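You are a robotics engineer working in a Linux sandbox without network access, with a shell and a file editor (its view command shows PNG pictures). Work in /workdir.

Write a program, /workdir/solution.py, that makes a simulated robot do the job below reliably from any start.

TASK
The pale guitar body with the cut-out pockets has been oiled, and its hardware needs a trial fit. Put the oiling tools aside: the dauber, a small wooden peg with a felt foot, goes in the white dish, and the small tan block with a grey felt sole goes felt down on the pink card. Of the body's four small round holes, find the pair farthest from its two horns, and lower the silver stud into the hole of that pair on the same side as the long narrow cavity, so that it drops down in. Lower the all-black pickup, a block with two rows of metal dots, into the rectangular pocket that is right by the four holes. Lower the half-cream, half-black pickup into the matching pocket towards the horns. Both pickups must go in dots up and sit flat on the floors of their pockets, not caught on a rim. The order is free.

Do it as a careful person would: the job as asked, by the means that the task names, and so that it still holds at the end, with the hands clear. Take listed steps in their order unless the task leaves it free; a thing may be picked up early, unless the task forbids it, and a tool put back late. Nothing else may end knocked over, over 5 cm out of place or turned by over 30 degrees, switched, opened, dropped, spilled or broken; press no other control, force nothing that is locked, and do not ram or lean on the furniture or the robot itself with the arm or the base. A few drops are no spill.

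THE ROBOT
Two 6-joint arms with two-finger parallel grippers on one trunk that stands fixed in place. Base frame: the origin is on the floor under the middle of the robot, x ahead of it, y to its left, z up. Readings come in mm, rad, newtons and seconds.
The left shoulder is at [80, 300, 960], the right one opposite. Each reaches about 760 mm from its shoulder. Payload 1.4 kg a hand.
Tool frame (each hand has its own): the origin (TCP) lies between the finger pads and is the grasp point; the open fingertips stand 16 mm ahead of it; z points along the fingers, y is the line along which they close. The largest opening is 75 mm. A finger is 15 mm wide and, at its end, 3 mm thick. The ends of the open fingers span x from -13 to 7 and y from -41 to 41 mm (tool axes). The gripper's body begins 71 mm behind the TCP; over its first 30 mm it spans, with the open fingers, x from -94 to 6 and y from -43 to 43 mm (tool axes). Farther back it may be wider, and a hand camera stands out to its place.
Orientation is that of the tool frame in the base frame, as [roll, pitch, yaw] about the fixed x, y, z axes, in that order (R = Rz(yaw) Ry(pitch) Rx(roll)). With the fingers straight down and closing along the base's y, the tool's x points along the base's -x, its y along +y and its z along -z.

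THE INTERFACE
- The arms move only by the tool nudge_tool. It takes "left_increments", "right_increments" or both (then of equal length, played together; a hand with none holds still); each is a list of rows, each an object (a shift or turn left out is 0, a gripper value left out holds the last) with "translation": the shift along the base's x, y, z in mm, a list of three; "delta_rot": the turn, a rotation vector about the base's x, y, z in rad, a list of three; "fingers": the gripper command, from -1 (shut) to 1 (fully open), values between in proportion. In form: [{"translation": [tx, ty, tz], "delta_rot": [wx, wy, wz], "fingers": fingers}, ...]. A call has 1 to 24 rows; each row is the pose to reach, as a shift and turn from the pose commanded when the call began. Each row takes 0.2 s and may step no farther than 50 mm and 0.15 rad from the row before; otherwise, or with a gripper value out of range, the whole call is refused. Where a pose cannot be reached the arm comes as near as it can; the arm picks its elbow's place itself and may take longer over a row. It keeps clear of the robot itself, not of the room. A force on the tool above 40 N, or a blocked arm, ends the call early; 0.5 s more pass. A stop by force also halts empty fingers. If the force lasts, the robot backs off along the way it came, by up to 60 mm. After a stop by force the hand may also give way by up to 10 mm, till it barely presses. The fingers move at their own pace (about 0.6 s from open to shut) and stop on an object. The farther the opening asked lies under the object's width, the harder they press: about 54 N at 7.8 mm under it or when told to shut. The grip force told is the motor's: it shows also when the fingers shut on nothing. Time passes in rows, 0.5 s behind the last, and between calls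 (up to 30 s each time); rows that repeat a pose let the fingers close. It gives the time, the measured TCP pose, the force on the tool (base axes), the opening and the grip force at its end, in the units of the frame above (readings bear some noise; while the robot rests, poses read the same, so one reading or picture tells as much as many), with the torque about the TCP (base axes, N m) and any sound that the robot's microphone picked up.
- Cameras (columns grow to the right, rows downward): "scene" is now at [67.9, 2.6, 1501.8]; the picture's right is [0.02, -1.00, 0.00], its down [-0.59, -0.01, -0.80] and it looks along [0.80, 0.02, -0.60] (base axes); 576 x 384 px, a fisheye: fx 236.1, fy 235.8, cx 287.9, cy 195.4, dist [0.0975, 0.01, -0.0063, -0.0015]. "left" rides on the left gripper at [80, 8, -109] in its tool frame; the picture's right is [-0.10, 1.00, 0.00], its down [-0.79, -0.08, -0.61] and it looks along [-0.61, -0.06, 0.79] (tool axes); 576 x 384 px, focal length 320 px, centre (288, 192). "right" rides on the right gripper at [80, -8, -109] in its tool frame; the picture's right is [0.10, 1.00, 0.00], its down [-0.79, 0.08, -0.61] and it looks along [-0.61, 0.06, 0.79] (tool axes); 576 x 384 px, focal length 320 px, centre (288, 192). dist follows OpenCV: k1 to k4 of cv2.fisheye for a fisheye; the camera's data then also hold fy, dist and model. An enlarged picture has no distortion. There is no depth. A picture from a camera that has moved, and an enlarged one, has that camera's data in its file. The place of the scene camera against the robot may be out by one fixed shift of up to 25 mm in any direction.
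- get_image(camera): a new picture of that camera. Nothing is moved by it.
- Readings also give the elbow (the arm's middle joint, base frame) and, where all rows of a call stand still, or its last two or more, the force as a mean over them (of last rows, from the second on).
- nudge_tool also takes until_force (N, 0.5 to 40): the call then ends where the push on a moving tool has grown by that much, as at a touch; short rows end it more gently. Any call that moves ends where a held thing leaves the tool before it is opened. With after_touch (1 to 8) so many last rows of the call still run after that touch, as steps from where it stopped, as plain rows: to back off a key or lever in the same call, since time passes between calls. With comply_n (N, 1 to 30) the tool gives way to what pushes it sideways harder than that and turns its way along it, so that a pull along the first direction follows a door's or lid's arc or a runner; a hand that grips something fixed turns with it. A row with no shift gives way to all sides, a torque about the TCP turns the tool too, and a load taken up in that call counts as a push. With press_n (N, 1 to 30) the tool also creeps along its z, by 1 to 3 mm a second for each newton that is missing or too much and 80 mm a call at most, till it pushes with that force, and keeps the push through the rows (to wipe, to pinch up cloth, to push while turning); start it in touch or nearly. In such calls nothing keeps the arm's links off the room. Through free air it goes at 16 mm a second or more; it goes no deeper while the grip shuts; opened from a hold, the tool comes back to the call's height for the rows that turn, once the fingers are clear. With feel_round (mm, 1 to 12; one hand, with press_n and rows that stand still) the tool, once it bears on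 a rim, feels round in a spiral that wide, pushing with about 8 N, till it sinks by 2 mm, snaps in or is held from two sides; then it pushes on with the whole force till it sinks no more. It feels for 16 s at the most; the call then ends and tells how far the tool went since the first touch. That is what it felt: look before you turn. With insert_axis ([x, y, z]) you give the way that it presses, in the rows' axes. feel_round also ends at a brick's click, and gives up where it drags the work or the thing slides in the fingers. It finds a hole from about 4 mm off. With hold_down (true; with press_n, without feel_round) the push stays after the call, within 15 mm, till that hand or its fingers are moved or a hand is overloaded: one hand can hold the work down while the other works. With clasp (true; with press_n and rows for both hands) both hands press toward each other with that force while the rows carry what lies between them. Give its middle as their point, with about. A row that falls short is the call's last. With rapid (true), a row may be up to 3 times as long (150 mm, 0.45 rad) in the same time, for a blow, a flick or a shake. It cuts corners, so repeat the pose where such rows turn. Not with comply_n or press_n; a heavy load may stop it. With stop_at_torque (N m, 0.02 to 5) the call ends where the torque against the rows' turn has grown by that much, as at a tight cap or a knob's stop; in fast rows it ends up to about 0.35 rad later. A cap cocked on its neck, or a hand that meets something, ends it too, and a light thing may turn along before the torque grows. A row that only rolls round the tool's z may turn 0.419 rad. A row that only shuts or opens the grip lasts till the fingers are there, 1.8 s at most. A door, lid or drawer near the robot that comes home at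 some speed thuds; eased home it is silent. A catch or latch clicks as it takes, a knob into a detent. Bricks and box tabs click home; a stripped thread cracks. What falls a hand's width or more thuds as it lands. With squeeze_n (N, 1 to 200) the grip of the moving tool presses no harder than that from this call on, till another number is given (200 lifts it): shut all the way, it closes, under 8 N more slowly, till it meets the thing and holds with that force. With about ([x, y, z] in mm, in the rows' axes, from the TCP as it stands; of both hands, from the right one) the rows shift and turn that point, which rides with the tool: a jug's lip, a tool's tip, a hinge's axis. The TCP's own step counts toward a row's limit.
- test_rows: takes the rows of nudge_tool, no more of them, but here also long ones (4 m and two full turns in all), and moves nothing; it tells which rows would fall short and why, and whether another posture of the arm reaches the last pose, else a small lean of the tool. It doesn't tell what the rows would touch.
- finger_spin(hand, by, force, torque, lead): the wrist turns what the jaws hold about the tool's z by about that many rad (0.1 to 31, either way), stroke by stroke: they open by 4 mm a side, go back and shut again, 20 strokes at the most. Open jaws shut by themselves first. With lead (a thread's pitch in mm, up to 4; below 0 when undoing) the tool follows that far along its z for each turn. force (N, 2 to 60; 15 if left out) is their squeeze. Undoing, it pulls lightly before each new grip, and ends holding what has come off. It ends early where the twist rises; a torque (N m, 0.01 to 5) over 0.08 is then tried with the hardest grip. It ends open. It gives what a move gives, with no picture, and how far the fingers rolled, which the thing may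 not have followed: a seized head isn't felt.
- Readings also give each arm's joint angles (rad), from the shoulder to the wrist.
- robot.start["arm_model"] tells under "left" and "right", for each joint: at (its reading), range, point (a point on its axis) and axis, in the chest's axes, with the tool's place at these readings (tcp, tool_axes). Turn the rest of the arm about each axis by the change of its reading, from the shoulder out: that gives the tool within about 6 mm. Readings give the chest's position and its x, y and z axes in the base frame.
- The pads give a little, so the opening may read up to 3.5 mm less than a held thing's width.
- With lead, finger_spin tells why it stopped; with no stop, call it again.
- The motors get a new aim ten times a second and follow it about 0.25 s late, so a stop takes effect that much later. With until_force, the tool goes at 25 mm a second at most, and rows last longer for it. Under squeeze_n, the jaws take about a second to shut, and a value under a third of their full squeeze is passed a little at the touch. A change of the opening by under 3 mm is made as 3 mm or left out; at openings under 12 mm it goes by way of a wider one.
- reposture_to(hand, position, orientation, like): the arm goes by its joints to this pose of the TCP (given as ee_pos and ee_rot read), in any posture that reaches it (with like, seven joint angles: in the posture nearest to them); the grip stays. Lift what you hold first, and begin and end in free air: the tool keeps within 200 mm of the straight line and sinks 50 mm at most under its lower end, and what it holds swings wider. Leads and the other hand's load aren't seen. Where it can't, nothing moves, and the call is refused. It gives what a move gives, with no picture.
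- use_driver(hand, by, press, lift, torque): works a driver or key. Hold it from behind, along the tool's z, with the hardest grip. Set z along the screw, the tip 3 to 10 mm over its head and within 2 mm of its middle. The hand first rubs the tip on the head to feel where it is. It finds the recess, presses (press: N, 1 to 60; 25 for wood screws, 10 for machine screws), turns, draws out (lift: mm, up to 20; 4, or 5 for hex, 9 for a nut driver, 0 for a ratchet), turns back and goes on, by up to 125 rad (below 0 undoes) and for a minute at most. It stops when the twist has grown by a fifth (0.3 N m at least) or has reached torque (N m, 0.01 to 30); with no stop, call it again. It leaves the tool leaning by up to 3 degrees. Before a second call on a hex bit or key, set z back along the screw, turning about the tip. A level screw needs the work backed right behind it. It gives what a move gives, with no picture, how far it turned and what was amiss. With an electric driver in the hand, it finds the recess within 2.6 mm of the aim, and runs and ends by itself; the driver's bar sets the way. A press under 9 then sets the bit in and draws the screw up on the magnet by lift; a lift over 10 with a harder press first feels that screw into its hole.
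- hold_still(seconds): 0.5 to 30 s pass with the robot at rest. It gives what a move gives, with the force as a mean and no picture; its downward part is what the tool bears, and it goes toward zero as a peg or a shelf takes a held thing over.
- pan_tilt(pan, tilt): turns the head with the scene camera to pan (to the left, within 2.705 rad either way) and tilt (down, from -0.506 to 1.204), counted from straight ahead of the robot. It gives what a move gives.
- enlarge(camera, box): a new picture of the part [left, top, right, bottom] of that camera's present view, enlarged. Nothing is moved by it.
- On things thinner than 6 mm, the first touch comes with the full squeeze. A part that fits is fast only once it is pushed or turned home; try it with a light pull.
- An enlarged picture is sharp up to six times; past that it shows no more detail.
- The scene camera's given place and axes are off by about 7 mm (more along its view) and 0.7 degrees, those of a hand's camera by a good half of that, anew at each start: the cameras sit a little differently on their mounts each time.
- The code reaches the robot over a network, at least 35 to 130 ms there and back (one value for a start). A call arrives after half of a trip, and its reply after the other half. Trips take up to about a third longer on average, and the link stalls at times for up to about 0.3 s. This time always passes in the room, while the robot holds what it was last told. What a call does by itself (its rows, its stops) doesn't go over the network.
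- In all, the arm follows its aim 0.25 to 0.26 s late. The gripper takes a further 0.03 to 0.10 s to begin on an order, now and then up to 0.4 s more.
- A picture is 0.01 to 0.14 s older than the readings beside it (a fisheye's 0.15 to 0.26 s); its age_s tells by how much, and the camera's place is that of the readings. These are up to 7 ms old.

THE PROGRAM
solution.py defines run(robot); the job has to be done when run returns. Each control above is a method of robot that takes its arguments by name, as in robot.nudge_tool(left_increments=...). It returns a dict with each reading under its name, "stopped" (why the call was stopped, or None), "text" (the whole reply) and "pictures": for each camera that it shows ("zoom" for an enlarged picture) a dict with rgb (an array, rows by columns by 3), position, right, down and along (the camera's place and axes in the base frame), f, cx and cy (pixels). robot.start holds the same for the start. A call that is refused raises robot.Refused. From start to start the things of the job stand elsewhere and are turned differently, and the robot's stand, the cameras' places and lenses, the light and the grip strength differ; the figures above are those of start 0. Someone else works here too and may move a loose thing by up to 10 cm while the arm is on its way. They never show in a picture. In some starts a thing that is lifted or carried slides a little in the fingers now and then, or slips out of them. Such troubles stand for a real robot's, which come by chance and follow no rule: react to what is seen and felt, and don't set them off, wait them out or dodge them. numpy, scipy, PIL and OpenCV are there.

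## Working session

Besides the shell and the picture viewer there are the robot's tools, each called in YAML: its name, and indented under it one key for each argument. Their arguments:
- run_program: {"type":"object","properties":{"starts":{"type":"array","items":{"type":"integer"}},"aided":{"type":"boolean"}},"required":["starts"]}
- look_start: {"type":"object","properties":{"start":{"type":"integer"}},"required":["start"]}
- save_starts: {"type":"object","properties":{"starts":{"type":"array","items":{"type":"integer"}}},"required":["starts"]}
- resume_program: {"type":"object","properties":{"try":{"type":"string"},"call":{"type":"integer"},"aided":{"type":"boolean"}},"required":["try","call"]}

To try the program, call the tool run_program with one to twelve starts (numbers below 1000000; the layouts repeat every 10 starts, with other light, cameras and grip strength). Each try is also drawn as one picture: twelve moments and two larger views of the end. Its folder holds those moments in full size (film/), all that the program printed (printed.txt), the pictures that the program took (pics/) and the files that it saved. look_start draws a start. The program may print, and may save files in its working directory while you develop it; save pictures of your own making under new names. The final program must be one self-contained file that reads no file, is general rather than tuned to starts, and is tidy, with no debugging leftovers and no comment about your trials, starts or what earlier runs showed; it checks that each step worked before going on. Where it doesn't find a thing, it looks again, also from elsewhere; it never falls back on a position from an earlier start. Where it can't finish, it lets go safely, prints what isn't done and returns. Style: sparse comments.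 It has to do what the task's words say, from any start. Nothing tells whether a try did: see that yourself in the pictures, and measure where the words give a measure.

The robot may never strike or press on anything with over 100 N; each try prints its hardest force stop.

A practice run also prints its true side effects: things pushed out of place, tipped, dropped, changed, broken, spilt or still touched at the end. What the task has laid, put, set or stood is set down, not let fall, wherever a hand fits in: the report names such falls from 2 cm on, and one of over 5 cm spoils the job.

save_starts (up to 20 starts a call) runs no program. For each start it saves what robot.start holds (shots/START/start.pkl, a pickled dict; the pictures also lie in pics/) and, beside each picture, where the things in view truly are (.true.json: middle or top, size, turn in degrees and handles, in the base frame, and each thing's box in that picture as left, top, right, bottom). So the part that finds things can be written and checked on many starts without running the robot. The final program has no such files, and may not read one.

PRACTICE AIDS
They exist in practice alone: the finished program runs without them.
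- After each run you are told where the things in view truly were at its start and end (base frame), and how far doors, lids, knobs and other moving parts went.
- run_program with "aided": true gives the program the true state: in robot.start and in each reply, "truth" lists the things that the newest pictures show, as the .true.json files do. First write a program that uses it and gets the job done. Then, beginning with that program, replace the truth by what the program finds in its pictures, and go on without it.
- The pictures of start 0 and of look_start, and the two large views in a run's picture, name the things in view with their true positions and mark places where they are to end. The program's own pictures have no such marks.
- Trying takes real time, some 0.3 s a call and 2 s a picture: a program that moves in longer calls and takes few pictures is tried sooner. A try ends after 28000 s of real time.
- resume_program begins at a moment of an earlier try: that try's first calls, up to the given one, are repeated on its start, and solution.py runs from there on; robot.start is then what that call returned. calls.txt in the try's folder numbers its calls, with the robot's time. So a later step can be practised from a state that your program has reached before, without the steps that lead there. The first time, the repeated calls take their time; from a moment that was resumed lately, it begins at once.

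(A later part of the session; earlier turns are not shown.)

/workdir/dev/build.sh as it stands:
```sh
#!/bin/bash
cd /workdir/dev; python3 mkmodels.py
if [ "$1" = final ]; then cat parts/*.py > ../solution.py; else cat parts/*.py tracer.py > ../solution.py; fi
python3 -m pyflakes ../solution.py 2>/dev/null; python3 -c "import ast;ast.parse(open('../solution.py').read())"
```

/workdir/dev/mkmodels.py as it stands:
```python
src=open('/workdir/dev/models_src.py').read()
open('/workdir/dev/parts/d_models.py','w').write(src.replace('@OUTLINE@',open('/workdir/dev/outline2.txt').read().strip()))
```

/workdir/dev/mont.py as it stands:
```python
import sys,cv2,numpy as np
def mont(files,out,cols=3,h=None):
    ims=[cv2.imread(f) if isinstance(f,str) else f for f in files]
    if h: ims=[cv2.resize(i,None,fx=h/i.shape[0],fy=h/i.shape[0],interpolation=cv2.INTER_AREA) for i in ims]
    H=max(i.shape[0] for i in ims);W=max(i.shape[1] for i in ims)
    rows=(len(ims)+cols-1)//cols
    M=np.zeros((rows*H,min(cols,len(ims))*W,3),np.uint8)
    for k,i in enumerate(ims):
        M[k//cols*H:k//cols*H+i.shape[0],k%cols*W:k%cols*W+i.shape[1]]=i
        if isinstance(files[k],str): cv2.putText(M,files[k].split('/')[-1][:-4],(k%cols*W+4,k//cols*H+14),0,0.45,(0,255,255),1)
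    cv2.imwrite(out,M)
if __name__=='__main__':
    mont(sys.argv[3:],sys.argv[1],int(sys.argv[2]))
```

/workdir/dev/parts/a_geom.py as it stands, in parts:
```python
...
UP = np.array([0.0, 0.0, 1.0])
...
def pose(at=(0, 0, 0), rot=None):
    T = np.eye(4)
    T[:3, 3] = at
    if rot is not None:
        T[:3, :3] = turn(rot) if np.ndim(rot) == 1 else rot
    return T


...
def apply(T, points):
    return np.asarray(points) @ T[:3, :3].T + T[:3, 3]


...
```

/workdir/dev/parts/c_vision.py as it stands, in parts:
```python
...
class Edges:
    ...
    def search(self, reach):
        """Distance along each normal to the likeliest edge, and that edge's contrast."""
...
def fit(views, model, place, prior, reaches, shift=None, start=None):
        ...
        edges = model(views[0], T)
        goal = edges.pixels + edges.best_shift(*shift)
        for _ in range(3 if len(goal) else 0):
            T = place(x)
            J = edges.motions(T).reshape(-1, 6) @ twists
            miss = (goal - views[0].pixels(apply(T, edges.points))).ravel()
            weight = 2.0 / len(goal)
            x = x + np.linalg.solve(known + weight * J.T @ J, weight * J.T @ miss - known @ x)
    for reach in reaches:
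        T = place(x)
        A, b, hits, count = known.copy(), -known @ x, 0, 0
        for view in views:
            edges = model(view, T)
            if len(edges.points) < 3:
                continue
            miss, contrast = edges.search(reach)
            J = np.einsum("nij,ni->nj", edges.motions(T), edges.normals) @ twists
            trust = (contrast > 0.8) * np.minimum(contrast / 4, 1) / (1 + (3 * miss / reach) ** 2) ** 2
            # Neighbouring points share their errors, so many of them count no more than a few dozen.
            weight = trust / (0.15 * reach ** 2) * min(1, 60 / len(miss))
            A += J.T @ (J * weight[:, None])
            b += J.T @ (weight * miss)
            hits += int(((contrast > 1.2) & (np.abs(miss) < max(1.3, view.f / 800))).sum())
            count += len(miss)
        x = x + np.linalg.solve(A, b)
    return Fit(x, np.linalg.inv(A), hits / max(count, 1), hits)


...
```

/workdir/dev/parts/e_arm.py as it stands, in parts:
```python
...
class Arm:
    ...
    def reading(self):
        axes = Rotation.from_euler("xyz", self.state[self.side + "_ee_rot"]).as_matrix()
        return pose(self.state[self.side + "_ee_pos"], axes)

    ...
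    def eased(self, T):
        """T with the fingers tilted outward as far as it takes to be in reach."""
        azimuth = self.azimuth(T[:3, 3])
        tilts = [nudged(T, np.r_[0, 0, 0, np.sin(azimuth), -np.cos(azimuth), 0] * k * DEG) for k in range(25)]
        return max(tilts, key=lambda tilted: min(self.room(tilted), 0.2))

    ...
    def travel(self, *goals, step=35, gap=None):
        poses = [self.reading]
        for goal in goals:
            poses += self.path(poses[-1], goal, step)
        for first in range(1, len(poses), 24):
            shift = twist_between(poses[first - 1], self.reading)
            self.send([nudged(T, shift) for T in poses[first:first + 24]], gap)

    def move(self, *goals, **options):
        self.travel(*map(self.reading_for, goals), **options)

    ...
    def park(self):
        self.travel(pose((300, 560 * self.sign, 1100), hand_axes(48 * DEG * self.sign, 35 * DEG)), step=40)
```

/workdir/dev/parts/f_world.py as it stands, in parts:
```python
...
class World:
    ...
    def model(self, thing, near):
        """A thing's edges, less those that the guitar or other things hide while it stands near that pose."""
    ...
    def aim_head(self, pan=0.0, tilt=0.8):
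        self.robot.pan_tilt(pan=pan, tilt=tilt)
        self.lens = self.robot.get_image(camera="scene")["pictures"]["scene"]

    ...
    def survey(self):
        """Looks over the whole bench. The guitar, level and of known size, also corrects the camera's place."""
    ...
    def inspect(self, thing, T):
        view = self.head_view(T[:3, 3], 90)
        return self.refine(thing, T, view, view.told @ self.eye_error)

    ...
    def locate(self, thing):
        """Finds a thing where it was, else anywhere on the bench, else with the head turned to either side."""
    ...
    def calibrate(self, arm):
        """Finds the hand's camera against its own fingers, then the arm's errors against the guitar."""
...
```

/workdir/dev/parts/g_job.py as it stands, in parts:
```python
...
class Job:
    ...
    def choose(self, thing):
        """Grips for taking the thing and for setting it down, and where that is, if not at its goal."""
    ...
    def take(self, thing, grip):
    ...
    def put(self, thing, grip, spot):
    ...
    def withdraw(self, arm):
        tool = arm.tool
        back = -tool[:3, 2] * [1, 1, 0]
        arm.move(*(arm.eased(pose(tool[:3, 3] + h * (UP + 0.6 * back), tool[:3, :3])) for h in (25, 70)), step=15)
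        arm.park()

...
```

```bash
cd /workdir; cat dev/parts/g_job.py; cat dev/tracer.py; cat dev/lib.py
```

```text
# ---------------------------------------------------------------- choosing grips

Grip = namedtuple("Grip", "cost arm tool width")
TILTS = np.arange(15, 56, 2.5) * DEG


def opening(width):
    return min(width + 18, 75)


def grips(world, heights, arms, thing, T, opened=opening):
    """The best grip on a thing at T for each arm, pair of faces and tilt of the hand."""
    point = apply(T, thing.grip_height * UP)
    found = {}
    for arm, (angle, width) in itertools.product(arms, thing.grips):
        azimuth, body = arm.azimuth(point), arm.body(opened(width))
        if thing.period:
            headings = bearing(T[:, 0]) + angle + np.array([0, np.pi])
        else:
            headings = azimuth + np.arange(-60, 61, 15) * DEG
        for heading, tilt in itertools.product(headings, TILTS):
            aside = abs(wrap(heading - azimuth))
            if aside > 110 * DEG:
                continue
            tool = pose(point, hand_axes(heading, tilt)) @ pose(-PAD)
            room = min(arm.room(tool), arm.room(raised(tool, 15)) + 0.05)
            clear = world.clearance(heights, apply(tool, body)) if room > 0.1 else -1
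            if clear < 2:
                continue
            cost = 8 * max(0.45 - room, 0) + 0.4 * aside ** 2 + 2 * (tilt - 30 * DEG) ** 2 + 0.3 * max(6 - clear, 0)
            cost += 0.5 * (width > 60)
            key = arm.side, angle, tilt
            if key not in found or cost < found[key].cost:
                found[key] = Grip(cost, arm, tool, width)
    return found


def pairing(picks, places):
    """The cheapest pair of grips that agree in arm, faces and tilt, with its cost."""
    pairs = [(pick.cost + places[key].cost, pick, places[key]) for key, pick in picks.items() if key in places]
    return min(pairs, key=lambda pair: pair[0], default=(np.inf, None, None))


# ---------------------------------------------------------------- the job

class Job:
    def __init__(self, robot):
        self.robot = robot
        self.world = World(robot)
        self.arms = [Arm(robot, side) for side in ("left", "right")]
        self.dauber, self.block, self.cream, self.black, self.stud, self.dish, self.card = self.world.things
        self.seats = {self.cream: NECK_POCKET, self.black: BRIDGE_POCKET, self.stud: STUD_HOLE}
        self.holders = {self.dauber: self.dish, self.block: self.card}

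    def goal(self, thing):
        if thing in self.seats:
            return self.world.guitar @ self.seats[thing]
        holder = self.holders[thing]
        return raised(holder.T, 2 if holder is self.card else 3.5)

    def release_pose(self, thing, goal):
        """Where the thing is let go: the fingers have no room in a pocket or a hole."""
        return raised(goal, {self.stud: 26, self.cream: 12, self.black: 12}.get(thing, 0))

    def relays(self, thing, heights, picks, places):
        """Ways by a bare spot of the bench, where the thing can be taken anew."""
        world = self.world
        tint = world.plan.sample(world.plan.tint, world.plan.pixels(apply(inv(world.plan.told), world.grid)))
        taken = (np.abs(tint) > [0.45, 0.06, 0.08]).any(2) | (heights > BENCH + 1)
        taken = np.where(widened(np.uint8(taken), 4), TOP, 0)
        foot = np.vstack([thing.shape.points * [scale, scale, 0] for scale in (0.5, 1)])
        middle = world.guitar[1, 3]
        options = []
        for y, yaw in itertools.product(middle + np.arange(-120, 121, 30), np.arange(0, np.pi, 30 * DEG)):
            spots = (pose((x, y, BENCH), yaw * UP) for x in np.arange(560, 380, -5))
            spot = next((T for T in spots if world.clearance(taken, apply(T, foot)) > 0), None)
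            if spot is not None:
                between = grips(world, heights, self.arms, thing, spot)
                first, second = pairing(picks, between), pairing(between, places)
                options.append((first[0] + second[0], *first[1:], spot))
        return options

    def choose(self, thing):
        """Grips for taking the thing and for setting it down, and where that is, if not at its goal."""
        world = self.world
        heights = world.heights(2, but=thing)
        picks = grips(world, heights, self.arms, thing, thing.T)
        goal = self.release_pose(thing, self.goal(thing))
        options = []
        for degrees in (0, 15, -15, 30, -30, 45, -45, 60, -60, 75, -75, 90) if thing is self.block else (0,):
            turned = goal @ pose(rot=degrees * DEG * UP)
            places = grips(world, heights - 4 * (thing in self.seats), self.arms, thing, turned, lambda width: width + 8)
            cost, pick, place = pairing(picks, places)
            options.append((cost + abs(degrees) / 60, pick, place, None))
        if min(option[0] for option in options) > 3.5:
            options += [(cost + 2.5, *rest) for cost, *rest in self.relays(thing, heights, picks, places)]
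        cost, pick, place, spot = min(options, key=lambda option: option[0])
        if pick is None or cost == np.inf:
            raise Failed(f"no arm can bring the {thing.name} to its place")
        return pick, place, spot

    def cross(self, arm, goal, gap=None):
        """Takes the hand to a pose, just high enough above all that is known to stand on the way."""
        world = self.world
        heights = world.heights(12, but=arm.held)
        points = arm.body(max(arm.gap, gap or 0))
        if arm.held:
            points = np.vstack([points, apply(arm.hold, arm.held.shape.points)])
        start = arm.tool
        for level in min(start[2, 3], goal[2, 3]) + np.arange(0, 200, 8):
            ends = [arm.eased(raised(T, max(level - T[2, 3], 0))) for T in (start, goal)]
            way = [ends[0], *arm.path(*ends, 10)]
            if min(world.clearance(heights, apply(T, points)) for T in way) > 14:
                break
        if level > start[2, 3] + 3:
            arm.move(ends[0], step=20)
            arm.settle(ends[0], 8, 5, 3 * DEG, 2)
        arm.move(ends[1], gap=gap)
        if level > goal[2, 3] + 3:
            arm.move(arm.eased(goal), step=20)

    def take(self, thing, grip):
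        world, arm = self.world, grip.arm
        relative = inv(thing.T) @ grip.tool
        back = -grip.tool[:3, 2] * [1, 1, 0]

        def approach(height):
            tool = thing.T @ relative
            return arm.eased(pose(tool[:3, 3] + height * (UP + 0.6 * back), tool[:3, :3]))
        self.cross(arm, approach(55), opening(grip.width))
        view = world.hand_view(arm)
        world.sight_guitar(arm, [view])
        world.sight_thing(arm, thing, world.hand_view(arm, apply(thing.T, 1.3 * thing.shape.points)), 12)
        arm.move(approach(22), step=20)
        arm.settle(approach(22), 2, 3, tries=3)
        world.sight_thing(arm, thing, world.hand_view(arm, apply(thing.T, thing.shape.points)), 5)
        arm.move(approach(3), step=8)
        arm.settle(approach(0), 1.2, 1.2)
        world.sight_thing(arm, thing, world.hand_view(arm, apply(thing.T, thing.shape.points)), 3)
        arm.settle(approach(0), 1.5, 1.5)
        before = inv(arm.tool) @ thing.T
        arm.set_gap(0)
        if not -5 < arm.gap - grip.width < 2.5:
            raise Failed(f"the fingers did not close on the {thing.name}")
        arm.held, arm.hold = thing, nudged(before, np.r_[0, -apply(before, thing.grip_height * UP)[1], 0, 0, 0, 0])

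    def put(self, thing, grip, spot):
        world, arm = self.world, grip.arm
        holder = self.holders.get(thing) if spot is None else None
        first = self.goal(thing) if spot is None else spot
        spin = wrap(bearing((grip.tool @ arm.hold)[:, 0]) - bearing(first[:, 0]))
        if thing.period and holder is None:
            spin = np.round(spin / np.pi) * np.pi

        def seat(height):
            goal = self.goal(thing) if spot is None else spot
            return raised(goal, height) @ pose(rot=spin * UP) @ inv(arm.hold)

        def look(reach):
            views = [world.hand_view(arm), world.hand_view(arm, np.vstack([
                apply(T @ arm.hold, thing.shape.points) for T in (arm.tool, seat(entry - 2))]))]
            world.sight_held(arm, views[1])
            if not world.sight_guitar(arm, views) and spot is None and holder is None:
                raise Failed("the guitar body is not where it was")
            thing.T = arm.tool @ arm.hold
            if holder:
                world.sight_thing(arm, holder, views[0], reach)
        rim = TOP if spot is None and holder is None else BENCH + 37 if holder is self.dish else first[2, 3]
        entry = rim - first[2, 3]
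        self.cross(arm, seat(entry + 18))
        look(15)
        arm.settle(arm.eased(seat(entry + 5)), 1.0, 2.5)
        if spot is None and holder is None:
            look(5)
            arm.settle(seat(entry + 3), 0.7, 2.0)
        heights = world.heights(0, but=thing)
        body = arm.body(grip.width + 8)
        lowest = next(h for h in np.arange(-1.5, 60, 0.5) if world.clearance(heights, apply(seat(h), body)) > 2.5)
        if thing is self.stud and spot is None:
            lowest = max(lowest, 9)
        arm.settle(seat(lowest), 1.5, 1.2, tries=4)
        if (arm.tool @ arm.hold)[2, 3] - first[2, 3] > lowest + 4:
            raise Failed(f"the {thing.name} does not go down")
        arm.set_gap(min(grip.width + 10, 75))
        arm.held = None
        thing.T = seat(0) @ arm.hold

    def withdraw(self, arm):
        tool = arm.tool
        back = -tool[:3, 2] * [1, 1, 0]
        arm.move(*(arm.eased(pose(tool[:3, 3] + h * (UP + 0.6 * back), tool[:3, :3])) for h in (25, 70)), step=15)
        arm.park()

    def step(self, thing):
        world = self.world
        world.locate(thing)
        if thing in self.holders:
            world.locate(self.holders[thing])
        pick, place, spot = self.choose(thing)
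        if not pick.arm.calibrated:
            world.calibrate(pick.arm)
        self.take(thing, pick)
        self.put(thing, place, spot)
        self.withdraw(pick.arm)
        return spot is None

    def work(self):
        world = self.world
        for arm in self.arms:
            arm.travel(pose(arm.reading[:3, 3] + [-15, 0, 110], arm.reading[:3, :3]))
            arm.park()
        world.aim_head()
        world.survey()
        for thing in world.things:
            world.search(thing)
        for arm in self.arms:
            world.calibrate(arm)
            arm.park()
        for thing in (self.dauber, self.block, self.cream, self.black, self.stud):
            while not self.step(thing):
                pass


def run(robot):
    Job(robot).work()


# ======== development trace (not part of the final program)
import functools, pickle as _pk, time as _time, traceback as _tb
np.set_printoptions(precision=1, suppress=True, linewidth=200)
_log = open("trace.txt", "w", buffering=1)
_n = [0]
_rec = []
def _say(*a):
    print(*a, file=_log)
_fit = fit
def fit(views, model, place, prior, reaches, shift=None, start=None):
    r = _fit(views, model, place, prior, reaches, shift, start)
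    _last[:] = [views, model, place(r.x), r, place(np.zeros(len(r.x)))]
    if _best[0] is None or r.hits > _best[0][3].hits: _best[0] = list(_last)
    return r
_last = []; _best = [None]
def _shot(tag):
    if _best[0] is None: return ""
    views, model, T, r, T0 = _best[0]
    ims = []
    for v in views[:2]:
        im = v.rgb[..., ::-1].copy()
        for TT, c in ((T0, (255, 128, 0)), (T, (0, 0, 255))):
            e = model(v, TT)
            for u in e.pixels[::1 if TT is T else 3]: cv2.circle(im, (int(u[0] * 16), int(u[1] * 16)), 9, c, -1, cv2.LINE_AA, 4)
        ims.append(im)
    _n[0] += 1
    cv2.imwrite("fit_%03d_%s.jpg" % (_n[0], tag), np.hstack(ims), [1, 88])
    d = twist_between(T0, T)
    return "#%d share %.2f hits %d moved(cam) %s %s" % (_n[0], r.share, r.hits, d[:3], d[3:] / DEG)
def _wrap(cls, name, after):
    f = getattr(cls, name)
    @functools.wraps(f)
    def g(self, *a, **k):
        if name.startswith(("sight_", "inspect", "survey")): _best[0] = None
        out = err = None
        try:
            out = f(self, *a, **k); return out
        except Exception as e:
            err = e; raise
        finally:
            try: after(self, a, k, out, err)
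            except Exception: _say("trace error", _tb.format_exc())
    setattr(cls, name, g)
_W = [None]
def _rel(T):
    T = inv(_W[0].guitar) @ T
    return "%s yaw %.1f lean %.1f" % (T[:3, 3], bearing(T[:, 0]) / DEG, lean_of(T) / DEG)
def _tool(arm, T=None):
    T = inv(_W[0].guitar) @ (arm.tool if T is None else T)
    return "%s head %.1f tilt %.1f roll %.1f" % (T[:3, 3], bearing(T[:, 1]) / DEG - 90, np.arccos(-T[2, 2]) / DEG, np.arcsin(T[2, 1]) / DEG)
_wrap(World, "survey", lambda s, a, k, o, e: (_W.__setitem__(0, s), _say("survey", _shot("survey"), s.guitar[:3, 3] if s.guitar is not None else None, e or "")))
_wrap(World, "inspect", lambda s, a, k, o, e: _say("inspect", a[0].name, _shot("inspect"), _rel(o[0]) if o else e))
_wrap(World, "sight_guitar", lambda s, a, k, o, e: (_say("  guitar", o, _shot("guitar"), "tool", _tool(a[0])), _rec.append((a[0].side, o, a[0].last_look, a[0].corrected(a[0].last_look), _best[0][3].hits if _best[0] else 0)), _pk.dump(_rec, open("looks.pkl", "wb"))))
_wrap(World, "sight_thing", lambda s, a, k, o, e: _say("  thing", a[1].name, _shot("thing"), _rel(a[1].T), e or ""))
_wrap(World, "sight_held", lambda s, a, k, o, e: _say("  held", _shot("held"), _rel(a[0].tool @ a[0].hold), "pad in thing", apply(inv(a[0].hold), PAD), e or ""))
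_wrap(World, "calibrate", lambda s, a, k, o, e: _say("calibrated", a[0].side, twist_between(a[0].told_mount, a[0].mount)[:3], a[0].error[:3], a[0].error[11:14], a[0].error[14:17] / DEG, e or ""))
_wrap(Arm, "send", lambda s, a, k, o, e: _say("    send", s.side[0], len(a[0]), "t", s.state["time_s"], "miss", twist_between(a[0][-1], s.reading)[:3], "gap", s.gap, "F", s.state[s.side + "_contact_force"], "room %.2f" % s.posture(s.reading)[1], _tool(s) if _W[0] else "", s.state["stopped"] or "", [l for l in s.state["text"].split("\n") if "sound" in l or "short" in l or "reach" in l] or ""))
_wrap(Job, "choose", lambda s, a, k, o, e: _say("choose", a[0].name, e or (o[0].arm.side, "%.1f %.1f" % (o[0].cost, o[1].cost), _tool(o[0].arm, o[0].tool), _tool(o[0].arm, o[1].tool), o[2] is not None and _rel(o[2]))))
for _name in ("take", "put"):
    _wrap(Job, _name, lambda s, a, k, o, e, _name=_name: (_say(_name, a[0].name, e or "ok"), e and print(_name, a[0].name, e)))
import glob,sys,pickle
sys.path.insert(0,'/workdir/dev')
for f in sorted(glob.glob('/workdir/dev/parts/*.py')): exec(compile(open(f).read(),f,'exec'))
from mont import mont
np.set_printoptions(precision=2,suppress=True,linewidth=200)
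def draw(view,edges,im=None,colour=(0,0,255),n=0):
    im=view.rgb[...,::-1].copy() if im is None else im
    for u,nn in zip(edges.pixels,edges.normals):
        cv2.circle(im,tuple((u*16).astype(int)),10,colour,-1,cv2.LINE_AA,4)
        if n: cv2.line(im,tuple((u*16).astype(int)),tuple(((u+n*nn)*16).astype(int)),colour,1,cv2.LINE_AA,4)
    return im
import json,os
from PIL import Image
def load(path):
    p=json.load(open(path[:-4]+'.json'));p['rgb']=np.array(Image.open(path).convert('RGB'));return p
def zooms(run): return [load(f) for f in sorted(glob.glob(f'/workdir/runs/{run}/pics/*_zoom.png'))]
TRUTH=pickle.load(open('/workdir/dev/truth.pkl','rb'))
```

```bash
cd /workdir; cat runs/010_start21/trace.txt; ls runs/010_start21
```

```text
    send l 4 t 1.6 miss [-1.6  0.1 -3.9] gap 75.0 F [-0.4, -0.8, -1.7] room 0.44   
    send l 14 t 4.9 miss [-0.9 -3.5  2. ] gap 75.0 F [-1.5, -3.8, -4.5] room 0.92   
    send r 4 t 6.3 miss [-0.8  1.  -4.2] gap 75.0 F [-1.6, -0.2, -3.3] room 0.57   
    send r 14 t 9.7 miss [-0.5  0.4  2.3] gap 75.0 F [3.2, -1.4, 1.6] room 0.92   
survey #1 share 0.98 hits 1284 moved(cam) [ -0.6  -1.2 -10.6] [-0.1 -0.1 -0.4] [575.9 -55.9 942. ] 
inspect dauber #2 share 0.82 hits 135 moved(cam) [-0.  -0.3  0.3] [-0.  0. -0.] [  -6.7 -106.   -31. ] yaw -0.3 lean 0.0
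inspect felt block #3 share 0.97 hits 210 moved(cam) [-0.1 -0.3  0.3] [-0.  -0.1 -0.1] [-35.5 197.7  -0. ] yaw 89.0 lean 0.0
inspect cream and black pickup #4 share 0.97 hits 299 moved(cam) [ 0.1 -0.2  0.2] [0. 0. 0.] [-111.5 -212.2  -42. ] yaw -0.6 lean 0.0
inspect black pickup #5 share 0.97 hits 269 moved(cam) [-0.3 -0.4  0.4] [-0.  -0.2 -0.2] [  2.8 385.1 -42. ] yaw 147.9 lean 0.0
inspect stud #6 share 0.88 hits 69 moved(cam) [ 0.  -0.3  0.3] [-0.  0. -0.] [ -21.4 -193.3  -42. ] yaw -0.3 lean 0.0
inspect white dish #7 share 0.92 hits 307 moved(cam) [-0.1 -0.   0. ] [ 0.  0. -0.] [ -72.6 -361.8  -42. ] yaw -0.3 lean 0.0
inspect pink card #8 share 1.00 hits 269 moved(cam) [-0.4 -0.2  0.2] [-0.  -0.1 -0.1] [-102.3  506.   -42. ] yaw 137.1 lean 0.0
    send l 20 t 26.0 miss [1.5 5.  5.7] gap 75.0 F [-2.5, 0.0, -1.1] room 0.27 [-127.    94.8  115.7] head -34.7 tilt 28.1 roll -0.1  
  guitar True #9 share 0.99 hits 612 moved(cam) [  0.1 -20.4  -8.3] [ 3.1 -0.6 -2.1] tool [-123.    85.5  122.4] head -35.1 tilt 31.4 roll 1.9
calibrated left [-2.2 -4.8  0.7] [ 3.3 -6.8  1.5] [-1.1 -0.3 -1.1] [-1.5 -2.5  1.1] 
    send l 17 t 31.7 miss [ 1.7 -1.8 -5.1] gap 75.0 F [2.7, 1.4, 0.8] room 0.93 [-265.8  609.3  158.9] head 47.5 tilt 37.5 roll 2.1  
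    send r 16 t 35.7 miss [-0.4 -2.4  4.4] gap 75.0 F [0.9, 0.5, 1.4] room 0.61 [-136.3  -65.8  114.4] head 24.6 tilt 26.1 roll 0.2  
  guitar True #10 share 0.99 hits 708 moved(cam) [ 6.7 12.2 -1.6] [-2.7  1.3 -4.9] tool [-132.9  -69.8  110. ] head 21.1 tilt 23.4 roll 3.7
calibrated right [-0.7  2.2  1.9] [ 2.8 -1.1 -0.9] [ 0.3 -0.2  0.9] [-1.8  2.3  4.2] 
    send r 14 t 41.3 miss [ 3.5  1.1 -2.6] gap 75.0 F [-0.7, 0.5, -0.6] room 0.91 [-274.2 -503.9  151.3] head -50.7 tilt 31.4 roll 3.5  
inspect dauber #11 share 0.85 hits 139 moved(cam) [ 0.1  0.1 -0.1] [-0. -0.  0.] [  -6.9 -106.1  -31. ] yaw -0.3 lean 0.0
inspect white dish #12 share 0.92 hits 307 moved(cam) [-0.   0.1 -0.1] [ 0.  0. -0.] [ -72.7 -361.8  -42. ] yaw -0.3 lean 0.0
choose dauber ('right', '0.0 0.0', '[ -11.5 -107.3   27.3] head 14.8 tilt 30.0 roll 0.0', '[ -77.3 -360.5   19.8] head -15.2 tilt 30.0 roll 0.0', False)
    send r 17 t 46.0 miss [-2.4 -0.8  3.1] gap 35.1 F [-3.8, -1.5, -1.7] room 0.44 [ -29.8 -112.3   85.4] head 14.0 tilt 30.8 roll 0.6  
  guitar True #13 share 1.00 hits 438 moved(cam) [-1.7  1.4 -1.1] [-0.  -0.2  0. ] tool [ -29.5 -110.7   83.6] head 14.2 tilt 30.8 roll 0.6
  thing dauber #14 share 0.81 hits 167 moved(cam) [0.5 0.1 0. ] [ 0. -0. -0.] [  -7.  -105.6  -31. ] yaw -0.3 lean 0.0 
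    send r 2 t 47.3 miss [-0.1  0.8  3.8] gap 35.1 F [0.0, 0.7, 2.4] room 0.49 [ -18.1 -107.6   53.1] head 15.0 tilt 30.1 roll -0.1  
    send r 1 t 48.1 miss [-0.1 -0.  -1.5] gap 35.1 F [0.8, -0.1, 1.5] room 0.52 [ -18.1 -108.4   48.6] head 14.9 tilt 29.9 roll -0.1  
  thing dauber #15 share 0.84 hits 211 moved(cam) [ 0.5  0.1 -0.1] [-0. -0. -0.] [  -7.1 -105.2  -31. ] yaw -0.3 lean 0.0 
    send r 3 t 49.4 miss [0.3 0.  2.3] gap 35.1 F [0.1, 0.1, 1.7] room 0.56 [ -12.3 -106.6   32.6] head 15.0 tilt 30.2 roll 0.0  
    send r 1 t 50.2 miss [-0.5  0.6 -0.5] gap 35.1 F [-4.8, -1.8, -0.1] room 0.58 [ -12.4 -105.8   27.8] head 14.9 tilt 30.0 roll -0.1  
  thing dauber #16 share 0.87 hits 209 moved(cam) [ 1.2 -0.1 -0.2] [ 0. -0. -0.] [  -7.5 -104.6  -31. ] yaw -0.3 lean 0.0 
    send r 2 t 51.5 miss [ 0.3 -0.6 -0.7] gap 16.4 F [-1.4, -1.9, 0.3] room 0.58 [ -11.8 -106.9   27.2] head 14.9 tilt 30.0 roll -0.1  
take dauber ok
    send r 3 t 52.8 miss [ 0.1 -0.2 -3.2] gap 16.4 F [-11.7, -3.7, -5.8] room 0.30 [ -11.7 -107.2   72. ] head 14.8 tilt 30.0 roll -0.1  
    send r 9 t 55.2 miss [-0.2  0.4 -7.2] gap 16.4 F [5.7, -2.3, 3.7] room 0.82 [ -77.7 -360.1   68.1] head -15.0 tilt 28.8 roll -0.5  
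    send r 1 t 56.0 miss [ 0.6 -0.7  0.3] gap 16.4 F [6.6, -0.9, 1.9] room 0.83 [ -76.9 -361.2   72.2] head -15.3 tilt 30.0 roll -0.4  
  held #17 share 0.83 hits 155 moved(cam) [ 0.5  0.1 -1. ] [1.5 0.3 0.5] [ -73.1 -362.1   13.8] yaw -30.5 lean 1.6 pad in thing [-0.5 -0.2 53.2] 
  guitar True #18 share 1.00 hits 60 moved(cam) [-5.9 -0.2  3.9] [ 0.  -0.3  0.1] tool [ -77.5 -355.1   73.6] head -15.0 tilt 30.0 roll -0.4
  thing white dish #19 share 0.62 hits 98 moved(cam) [-0.1  0.7 -1.3] [ 0.   0.  -0.1] [ -72.2 -360.9  -42. ] yaw -0.3 lean 0.0 
    send r 2 t 57.3 miss [-0.4  0.8 -0.7] gap 16.4 F [6.1, 0.1, 2.7] room 0.91 [ -77.6 -357.7   60.5] head -15.2 tilt 30.8 roll -0.2  
    send r 1 t 58.0 miss [1.  0.8 1.1] gap 16.4 F [5.0, -1.3, 2.4] room 0.93 [ -76.5 -358.3   59.9] head -15.2 tilt 31.6 roll -0.2  
    send r 1 t 58.8 miss [-0.3 -0.4 -0.6] gap 16.4 F [6.4, 0.1, 2.3] room 0.94 [ -77.6 -359.6   58.1] head -15.4 tilt 31.5 roll -0.3  
    send r 4 t 60.2 miss [ 0.2  0.  -0.1] gap 16.4 F [0.7, -0.6, 0.6] room 1.07 [ -77.3 -359.5   26.2] head -15.3 tilt 31.7 roll -0.3  
    send r 1 t 61.0 miss [ 0.  -0.1  2.4] gap 16.4 F [4.3, 0.2, 0.8] room 1.08 [ -77.4 -359.6   22.2] head -15.3 tilt 31.7 roll -0.4  
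    send r 1 t 61.8 miss [ 0.4 -0.4  2.2] gap 16.4 F [2.6, 0.3, 2.4] room 1.09 [ -77.  -359.9   21.3] head -15.3 tilt 32.0 roll -0.5  
    send r 1 t 62.6 miss [1.5 0.5 2.3] gap 16.4 F [3.5, -0.4, 3.8] room 1.09 [ -75.8 -359.1   21.2] head -15.3 tilt 32.2 roll -0.5  
    send r 2 t 63.8 miss [-0.2 -0.5 -0.2] gap 27.3 F [2.5, -0.7, 1.9] room 1.09 [ -76.  -359.6   21. ] head -14.9 tilt 32.2 roll -0.7  
put dauber ok
    send r 6 t 65.6 miss [-0.9  0.2 -9.7] gap 27.3 F [-0.7, -0.4, -3.0] room 0.94 [ -98.5 -353.1   81.4] head -14.9 tilt 31.1 roll -0.9  
    send r 7 t 67.5 miss [ 0.2 -2.8  1.4] gap 27.3 F [1.5, -0.5, -1.8] room 0.91 [-271.6 -498.   154.4] head -50.7 tilt 32.4 roll 3.1  
inspect felt block #20 share 0.99 hits 213 moved(cam) [ 0.1  0.  -0. ] [-0. -0. -0.] [-35.5 197.6  -0. ] yaw 89.1 lean 0.0
inspect pink card #21 share 1.00 hits 269 moved(cam) [ 0.   0.1 -0.1] [-0.  0.  0.] [-102.3  506.   -42. ] yaw 137.0 lean 0.0
choose felt block ('left', '0.0 0.1', '[-40.3 197.6  28.3] head -0.9 tilt 30.0 roll 0.0', '[-105.6  502.5  -11.7] head 47.0 tilt 30.0 roll 0.0', False)
    send l 17 t 72.5 miss [-1.8  0.7  4.3] gap 75.0 F [-9.0, 2.7, -5.4] room 0.44 [-58.6 198.7  87.6] head -1.5 tilt 30.6 roll -0.5  
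  guitar True #22 share 0.99 hits 274 moved(cam) [-2.3 -4.6  0.5] [0.5 0.3 0.8] tool [-57.7 202.2  88.4] head -1.5 tilt 31.0 roll -1.4
  thing felt block #23 share 0.72 hits 240 moved(cam) [-1.3  0.3 -0.5] [ 0.1 -0.2  0.1] [-35.9 196.3  -0. ] yaw 88.9 lean 0.0 
    send l 2 t 73.8 miss [-0.6  0.8  3.6] gap 75.0 F [0.9, -0.4, 2.7] room 0.50 [-47.9 197.3  53.9] head -0.9 tilt 29.8 roll -0.0  
    send l 1 t 74.5 miss [0.5 0.2 0.4] gap 75.0 F [-2.2, 1.5, 0.9] room 0.51 [-47.  196.9  51.4] head -0.9 tilt 29.8 roll -0.0  
  thing felt block #24 share 0.83 hits 370 moved(cam) [-0.4  0.3 -1.3] [ 0.   0.1 -0.1] [-36.8 196.   -0. ] yaw 89.0 lean 0.0 
    send l 3 t 75.9 miss [ 0.9 -1.   0. ] gap 75.0 F [1.5, -0.8, 2.5] room 0.59 [-41.6 195.1  31.4] head -0.8 tilt 30.3 roll -0.1  
    send l 1 t 76.7 miss [-0.4 -0.6 -0.3] gap 75.0 F [0.0, -0.1, 1.4] room 0.60 [-42.  195.3  28.7] head -0.8 tilt 30.2 roll 0.0  
  thing felt block #25 share 0.49 hits 227 moved(cam) [-0.5  0.3 -0. ] [ 0.  -0.6  0.1] [-36.8 196.   -0. ] yaw 89.0 lean 0.0 the felt block is not where it was
take felt block the felt block is not where it was
calls.txt
film
film.png
fit_001_survey.jpg
fit_002_inspect.jpg
fit_003_inspect.jpg
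fit_004_inspect.jpg
fit_005_inspect.jpg
fit_006_inspect.jpg
fit_007_inspect.jpg
fit_008_inspect.jpg
fit_009_guitar.jpg
fit_010_guitar.jpg
fit_011_inspect.jpg
fit_012_inspect.jpg
fit_013_guitar.jpg
fit_014_thing.jpg
fit_015_thing.jpg
fit_016_thing.jpg
fit_017_held.jpg
fit_018_guitar.jpg
fit_019_thing.jpg
fit_020_inspect.jpg
fit_021_inspect.jpg
fit_022_guitar.jpg
fit_023_thing.jpg
fit_024_thing.jpg
fit_025_thing.jpg
looks.pkl
pics
printed.txt
solution.py
trace.txt
```

```bash
cd /workdir; python3 dev/mont.py m.png 2 runs/010_start21/fit_022_guitar.jpg runs/010_start21/fit_023_thing.jpg runs/010_start21/fit_024_thing.jpg runs/010_start21/fit_025_thing.jpg runs/010_start21/fit_019_thing.jpg runs/010_start21/fit_017_held.jpg
```

```text
(no output)
```

View /workdir/m.png

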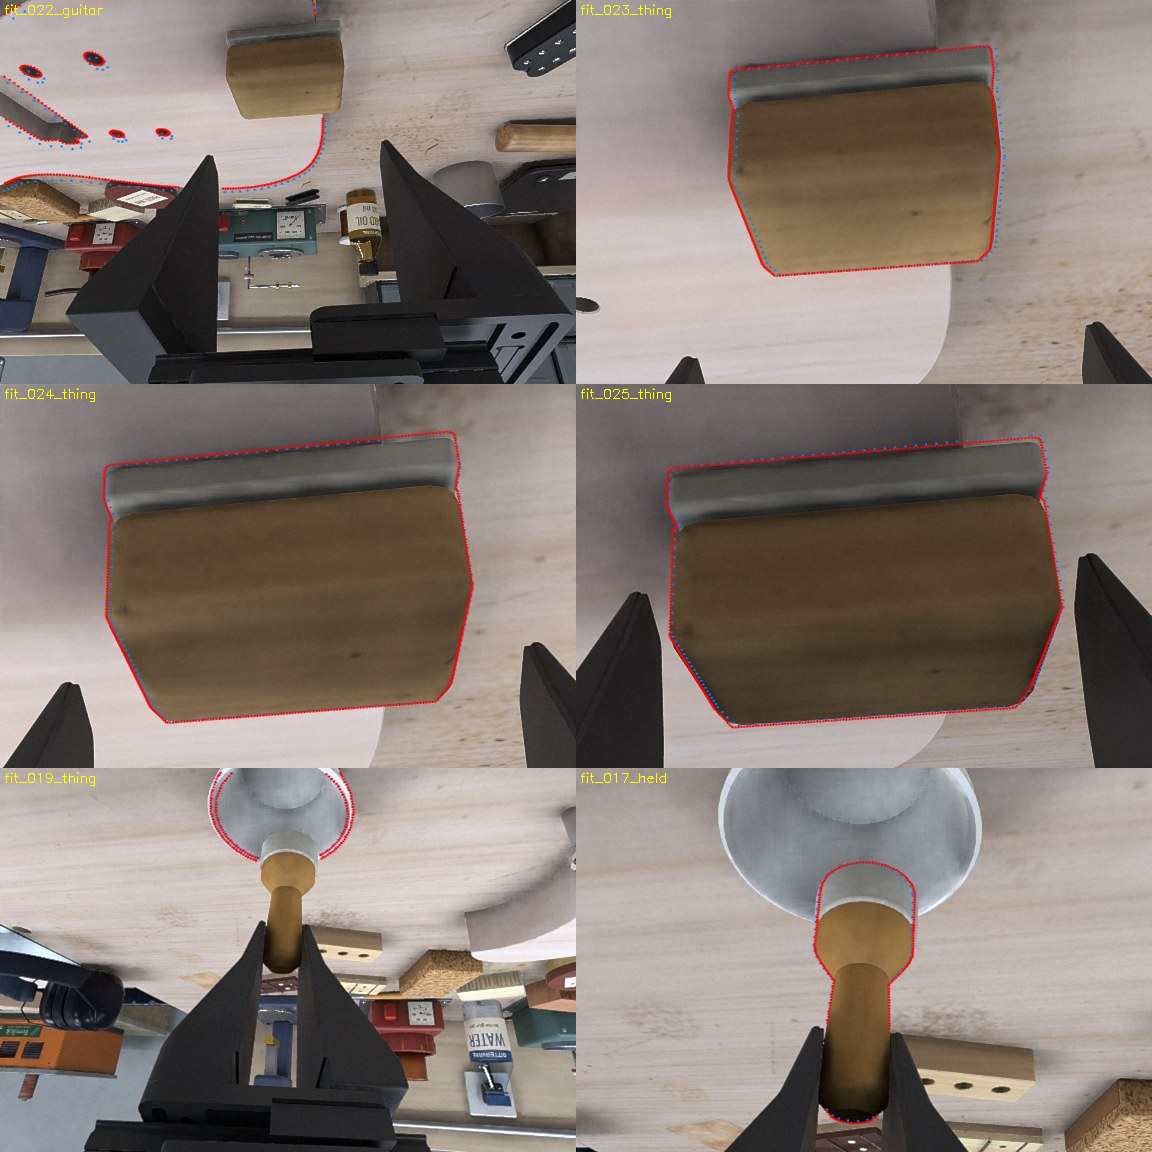

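```bash
cd /workdir; python3 - <<'E'
import re
p='dev/parts/c_vision.py';s=open(p).read()
s=s.replace("""            hits += int(((contrast > 1.2) & (np.abs(miss) < max(1.3, view.f / 800))).sum())""","""            near = np.maximum(1.3, 0.55 * view.f / apply(T, edges.points)[:, 2])
            hits += int(((contrast > 1.2) & (np.abs(miss) < near)).sum())""")
s=s.replace("""    for reach in reaches:
        T = place(x)
        A, b, hits, count = known.copy(), -known @ x, 0, 0
        for view in views:
            edges = model(view, T)
            if len(edges.points) < 3:
                continue
            miss, contrast = edges.search(reach)""","""    for least in reaches:
        T = place(x)
        A, b, hits, count = known.copy(), -known @ x, 0, 0
        for view in views:
            edges = model(view, T)
            if len(edges.points) < 3:
                continue
            scale = view.f / apply(T, edges.points)[:, 2]
            reach = max(least, round(0.7 * np.median(scale)))
            miss, contrast = edges.search(reach)""")
s=s.replace("""            near = np.maximum(1.3, 0.55 * view.f / apply(T, edges.points)[:, 2])
            hits += int(((contrast > 1.2) & (np.abs(miss) < near)).sum())""","""            hits += int(((contrast > 1.2) & (np.abs(miss) < np.maximum(1.3, 0.5 * scale))).sum())""")
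open(p,'w').write(s)
E
dev/build.sh
```

```text
(no output)
```

run_program:
  starts: [21]

```text
start 21: the program crashed; ended at 106 s after 93 calls; force stops 0; side effects: none; picture: runs/011_start21/film.png
truly, at the start (base frame, mm): lower tailpiece hole top [522.0, 28.0, 916.0], turned -15.0 degrees; felt oil dauber middle [564.0, -163.0, 943.0], turned -90.0 degrees; felt waxing block middle [530.0, 140.0, 958.0], turned -90.0 degrees; build card middle [460.0, 447.0, 901.0], turned 138.0 degrees; black pickup middle [567.0, 328.0, 910.0], turned -121.0 degrees; bridge pickup pocket top [563.0, -55.0, 924.0], turned -90.0 degrees; cream striped pickup middle [460.0, -270.0, 910.0], turned -90.0 degrees; neck pickup pocket top [564.0, -153.0, 924.0], turned -90.0 degrees; tool drawer middle [600.0, 370.0, 740.0], slid to 0.0 (shut 0.0, open 360.0); hardware drawer middle [600.0, -410.0, 740.0], slid to 0.0 (shut 0.0, open 360.0); guitar body middle [569.0, -56.0, 921.0], turned -90.0 degrees; drilled stud holder middle [705.0, -400.0, 911.0], turned -108.0 degrees; clamp drawer middle [600.0, -20.0, 740.0], slid to 0.0 (shut 0.0, open 360.0)
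truly, at the end (base frame, mm): bridge stud middle [550.0, -250.0, 918.0], turned -90.0 degrees; lower tailpiece hole top [522.0, 28.0, 916.0], turned -15.0 degrees; felt oil dauber middle [504.0, -419.0, 936.0], turned -120.0 degrees; white oil dish middle [501.0, -419.0, 918.0], turned 48.0 degrees; felt waxing block middle [459.0, 447.0, 918.0], turned -42.0 degrees; build card middle [460.0, 447.0, 901.0], turned 138.0 degrees; black pickup middle [567.0, 328.0, 910.0], turned -121.0 degrees; bridge pickup pocket top [563.0, -55.0, 924.0], turned -90.0 degrees; cream striped pickup middle [480.0, -333.0, 910.0], turned -99.0 degrees; neck pickup pocket top [564.0, -153.0, 924.0], turned -90.0 degrees; drilled stud holder middle [705.0, -400.0, 911.0], turned -108.0 degrees; hardware drawer middle [600.0, -410.0, 740.0], slid to 0.0 (shut 0.0, open 360.0); guitar body middle [569.0, -56.0, 921.0], turned -90.0 degrees; clamp drawer middle [600.0, -20.0, 740.0], slid to 0.0 (shut 0.0, open 360.0); sanding block middle [808.0, -267.0, 915.0], turned -10.0 degrees; wax tin lid middle [792.0, -92.0, 920.0], turned -62.0 degrees
truly, parts that move: tool drawer slides from 0 (shut) to 360 (open) mm: 0 at the start, 0 to 0 on the way, 0 at the end; hardware drawer slides from 0 (shut) to 360 (open) mm: 0 at the start, 0 to 0 on the way, 0 at the end; clamp drawer slides from 0 (shut) to 360 (open) mm: 0 at the start, 0 to 0 on the way, 0 at the end; maple board middle fret slides from 0 (shut) to 2 (open) mm: 0 at the start, 0 to 0 on the way, 0 at the end; rosewood board middle fret slides from 0 (shut) to 2 (open) mm: 0 at the start, 0 to 0 on the way, 0 at the end; bench scale tare button slides from 0 (shut) to 2 (open) mm: -0 at the start, -0 to -0 on the way, -0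 at the end
take cream and black pickup the cream and black pickup is not where it was
Traceback (most recent call last):
  File "solution.py", line 1106, in run
    Job(robot).work()
    ~~~~~~~~~~~~~~~^^
  File "solution.py", line 1101, in work
    while not self.step(thing):
              ~~~~~~~~~^^^^^^^
  File "solution.py", line 1083, in step
    self.take(thing, pick)
    ~~~~~~~~~^^^^^^^^^^^^^
  File "solution.py", line 1145, in g
    out = f(self, *a, **k); return out
  File "solution.py", line 1017, in take
    world.sight_thing(arm, thing, world.hand_view(arm, apply(thing.T, thing.shape.points)), 5)
    ~~~~~~~~~~~~~~~~~^^^^^^^^^^^^^^^^^^^^^^^^^^^^^^^^^^^^^^^^^^^^^^^^^^^^^^^^^^^^^^^^^^^^^^^^^
  File "solution.py", line 1145, in g
    out = f(self, *a, **k); return out
  File "solution.py", line 847, in sight_thing
    raise Failed(f"the {thing.name} is not where it was")
<run_path>.Failed: the cream and black pickup is not where it was
```

```bash
cd /workdir; sed -n '/choose felt/,$p' runs/011_start21/trace.txt
```

```text
choose felt block ('left', '0.0 0.1', '[-40.2 197.6  28.3] head -0.8 tilt 30.0 roll 0.0', '[-105.9  502.3  -11.7] head 47.0 tilt 30.0 roll 0.0', False)
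    send l 17 t 77.1 miss [-2.1 -0.8  3.3] gap 75.0 F [-3.3, 1.6, -0.2] room 0.42 [-58.8 197.   86.6] head -1.2 tilt 30.1 roll -0.4  
  guitar True #22 share 0.99 hits 279 moved(cam) [-0.4 -3.5  1.7] [0.4 0.5 0.7] tool [-58.8 198.8  87.3] head -1.4 tilt 30.5 roll -1.2
  thing felt block #23 share 0.78 hits 262 moved(cam) [-1.4  0.2 -0.3] [ 0.  -0.1  0. ] [-35.7 196.1  -0. ] yaw 89.1 lean 0.0 
    send l 2 t 78.4 miss [-1.2  0.   3.7] gap 75.0 F [0.5, -0.6, 2.3] room 0.52 [-48.3 196.3  54. ] head -1.0 tilt 30.0 roll -0.5  
    send l 1 t 79.2 miss [ 0.2  0.8 -0.6] gap 75.0 F [0.8, -0.1, 1.3] room 0.53 [-47.2 197.1  50.4] head -0.7 tilt 30.2 roll 0.1  
  thing felt block #24 share 0.76 hits 336 moved(cam) [-0.   1.  -1.1] [ 0.  -0.1  0.1] [-36.3 196.1  -0. ] yaw 89.0 lean 0.0 
    send l 3 t 80.7 miss [-0.1 -0.6  1.8] gap 75.0 F [1.8, 0.0, 2.3] room 0.57 [-42.1 195.6  33.1] head -0.6 tilt 30.2 roll 0.1  
    send l 1 t 81.5 miss [ 0.8  0.3 -1.6] gap 75.0 F [4.3, -1.9, 2.4] room 0.58 [-40.4 196.3  27.6] head -0.9 tilt 29.9 roll 0.2  
  thing felt block #25 share 0.80 hits 370 moved(cam) [ 1.5 -0.2 -0.2] [ 0.2  1.1 -0.4] [-36.3 196.9  -0. ] yaw 90.2 lean 0.0 
    send l 1 t 82.4 miss [-0.4 -0.2 -2.5] gap 75.0 F [4.4, -2.4, 2.2] room 0.59 [-41.3 196.4  25.6] head -0.4 tilt 29.8 roll 0.2  
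    send l 1 t 83.2 miss [-0.2 -1.4 -2.5] gap 75.0 F [-5.1, 1.5, -0.9] room 0.59 [-41.3 195.3  25.2] head 0.1 tilt 29.8 roll -0.1  
    send l 1 t 84.0 miss [-0.3 -0.4 -2.3] gap 75.0 F [-7.9, 2.3, -3.1] room 0.59 [-41.4 196.1  25.3] head 0.2 tilt 29.7 roll -0.1  
    send l 1 t 84.8 miss [-0.4 -0.7  0.3] gap 75.0 F [-4.0, 1.5, -2.6] room 0.57 [-41.6 196.1  28. ] head 0.2 tilt 29.7 roll -0.1  
    send l 2 t 86.0 miss [ 1.   0.5 -0.2] gap 59.0 F [0.4, -1.5, 0.8] room 0.58 [-40.6 196.5  27.8] head 0.0 tilt 30.0 roll 0.0  
take felt block ok
    send l 1 t 86.8 miss [-0.5  0.6  3.5] gap 59.0 F [-8.2, 2.7, -2.6] room 0.48 [-41.1 197.2  49.6] head 0.3 tilt 30.3 roll -0.0  
    send l 10 t 89.4 miss [ 1.3  0.3 -6.9] gap 59.0 F [2.6, 0.2, -0.9] room 0.90 [-104.8  502.2   39.1] head 46.8 tilt 28.9 roll 0.6  
    send l 2 t 90.4 miss [-0.1 -0.8  1.3] gap 59.0 F [6.6, 1.0, 1.9] room 1.06 [-106.4  501.     7.4] head 46.8 tilt 29.6 roll 0.1  
  held #26 share 0.94 hits 232 moved(cam) [-0.1  0.3  0.4] [ 2.4 -0.4 -0.2] [-102.5  505.2  -20.6] yaw 136.7 lean 2.6 pad in thing [ 0.   2.  22.5] 
  guitar False #27 share 0.00 hits 0 moved(cam) [0. 0. 0.] [0. 0. 0.] tool [-106.4  501.     7.4] head 46.8 tilt 29.6 roll 0.1
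  thing pink card #28 share 1.00 hits 206 moved(cam) [-4.1 -1.5 -4.1] [0.4 0.3 0.3] [-102.6  501.4  -42. ] yaw 137.1 lean 0.0 
    send l 2 t 91.7 miss [-1.3  2.1 -0.7] gap 59.0 F [5.1, 2.2, 0.2] room 1.11 [-108.5  499.8   -5.2] head 47.5 tilt 31.3 roll -0.3  
    send l 1 t 92.5 miss [-0.  -0.1 -0.7] gap 59.0 F [4.6, 2.1, 0.7] room 1.10 [-107.6  496.9   -7.6] head 47.3 tilt 31.7 roll 0.0  
    send l 1 t 93.3 miss [-0.  -0.4  1.4] gap 59.0 F [7.0, 1.8, 1.3] room 1.09 [-107.5  496.   -11.1] head 47.3 tilt 32.5 roll -0.2  
    send l 1 t 94.0 miss [-0.  -0.2  2. ] gap 59.0 F [1.8, 0.9, 1.2] room 1.10 [-107.5  496.   -11.3] head 47.2 tilt 32.5 roll -0.2  
    send l 1 t 94.8 miss [-0.1  0.3  2. ] gap 59.0 F [-0.9, -0.1, -1.3] room 1.09 [-107.6  496.5  -11.3] head 47.5 tilt 32.6 roll -0.1  
    send l 1 t 95.7 miss [-0.4  0.4  2. ] gap 59.0 F [-1.2, 0.0, 0.0] room 1.09 [-107.9  496.7  -11.3] head 47.5 tilt 32.6 roll -0.1  
    send l 2 t 96.8 miss [ 0.4 -0.1 -0.9] gap 69.1 F [-4.0, -1.3, -0.1] room 1.09 [-107.4  496.6  -12.2] head 47.5 tilt 32.4 roll 0.1  
put felt block ok
    send l 6 t 98.6 miss [ 0.4  0.1 -8.4] gap 69.1 F [0.1, 0.4, -3.7] room 1.03 [-122.   480.1   49.2] head 47.2 tilt 31.4 roll 0.5  
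    send l 10 t 101.2 miss [1.9 0.1 1.7] gap 69.1 F [0.5, -2.2, -3.9] room 0.92 [-268.1  618.4  166.8] head 48.1 tilt 39.2 roll 0.9  
inspect cream and black pickup #29 share 0.97 hits 298 moved(cam) [-0.  0. -0.] [0. 0. 0.] [-111.3 -212.1  -42. ] yaw -0.6 lean 0.0
choose cream and black pickup ('right', '0.0 0.0', '[-116.1 -212.   -17.2] head -0.6 tilt 30.0 roll 0.0', '[ -8.1 -97.4  18.8] head 0.7 tilt 30.0 roll 0.0', False)
    send r 11 t 104.3 miss [-1.8  2.1  9.6] gap 52.3 F [3.7, -0.8, 4.1] room 1.16 [-134.3 -209.7   47.3] head -1.0 tilt 30.9 roll 0.9  
  guitar True #30 share 0.99 hits 433 moved(cam) [ 0.9  0.5 -1.2] [-0.1  0.  -0. ] tool [-133.3 -210.4   46.8] head -1.0 tilt 30.8 roll 0.9
  thing cream and black pickup #31 share 0.98 hits 478 moved(cam) [ 0.4  0.8 -0.8] [ 0.2 -0.  -0. ] [-111.1 -211.3  -42. ] yaw -0.6 lean 0.0 
    send r 3 t 105.9 miss [0.6 0.7 0.9] gap 52.3 F [-1.3, -0.6, 2.5] room 1.08 [-121.9 -210.5    5.7] head -0.4 tilt 30.1 roll 0.2  
  thing cream and black pickup #32 share 0.01 hits 9 moved(cam) [ 0.5 -1.  -1.4] [-0.   0.4 -0.2] [-111.1 -211.3  -42. ] yaw -0.6 lean 0.0 the cream and black pickup is not where it was
take cream and black pickup the cream and black pickup is not where it was
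```

```bash
cd /workdir; python3 - <<'E'
p='dev/parts/g_job.py';s=open(p).read()
i=s.index("    def withdraw(self, arm):")
s=s[:i]+'''    def withdraw(self, arm):
        tool = arm.tool
        back = -tool[:3, 2] * [1, 1, 0]
        arm.move(*(arm.eased(pose(tool[:3, 3] + h * (UP + 0.6 * back), tool[:3, :3])) for h in (25, 70)), step=15)
        arm.park()

    def step(self, thing):
        world = self.world
        world.locate(thing)
        if thing in self.holders:
            world.locate(self.holders[thing])
        pick, place, spot = self.choose(thing)
        if not pick.arm.calibrated:
            world.calibrate(pick.arm)
        try:
            self.take(thing, pick)
            self.put(thing, place, spot)
        except Failed as why:
            print(why)
            if pick.arm.held:
                raise
            spot = 1
        self.withdraw(pick.arm)
        return spot is None

    def work(self):
        world = self.world
        for arm in self.arms:
            arm.travel(pose(arm.reading[:3, 3] + [-15, 0, 110], arm.reading[:3, :3]))
            arm.park()
        world.aim_head()
        world.survey()
        for thing in world.things:
            world.search(thing)
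        for arm in self.arms:
            world.calibrate(arm)
            arm.park()
        for thing in (self.dauber, self.block, self.cream, self.black, self.stud):
            for _ in range(4):
                if self.step(thing):
                    break
        for thing in world.things:
            world.inspect(thing, thing.T)


def run(robot):
    Job(robot).work()
'''
open(p,'w').write(s)
E
dev/build.sh
```

```text
(no output)
```

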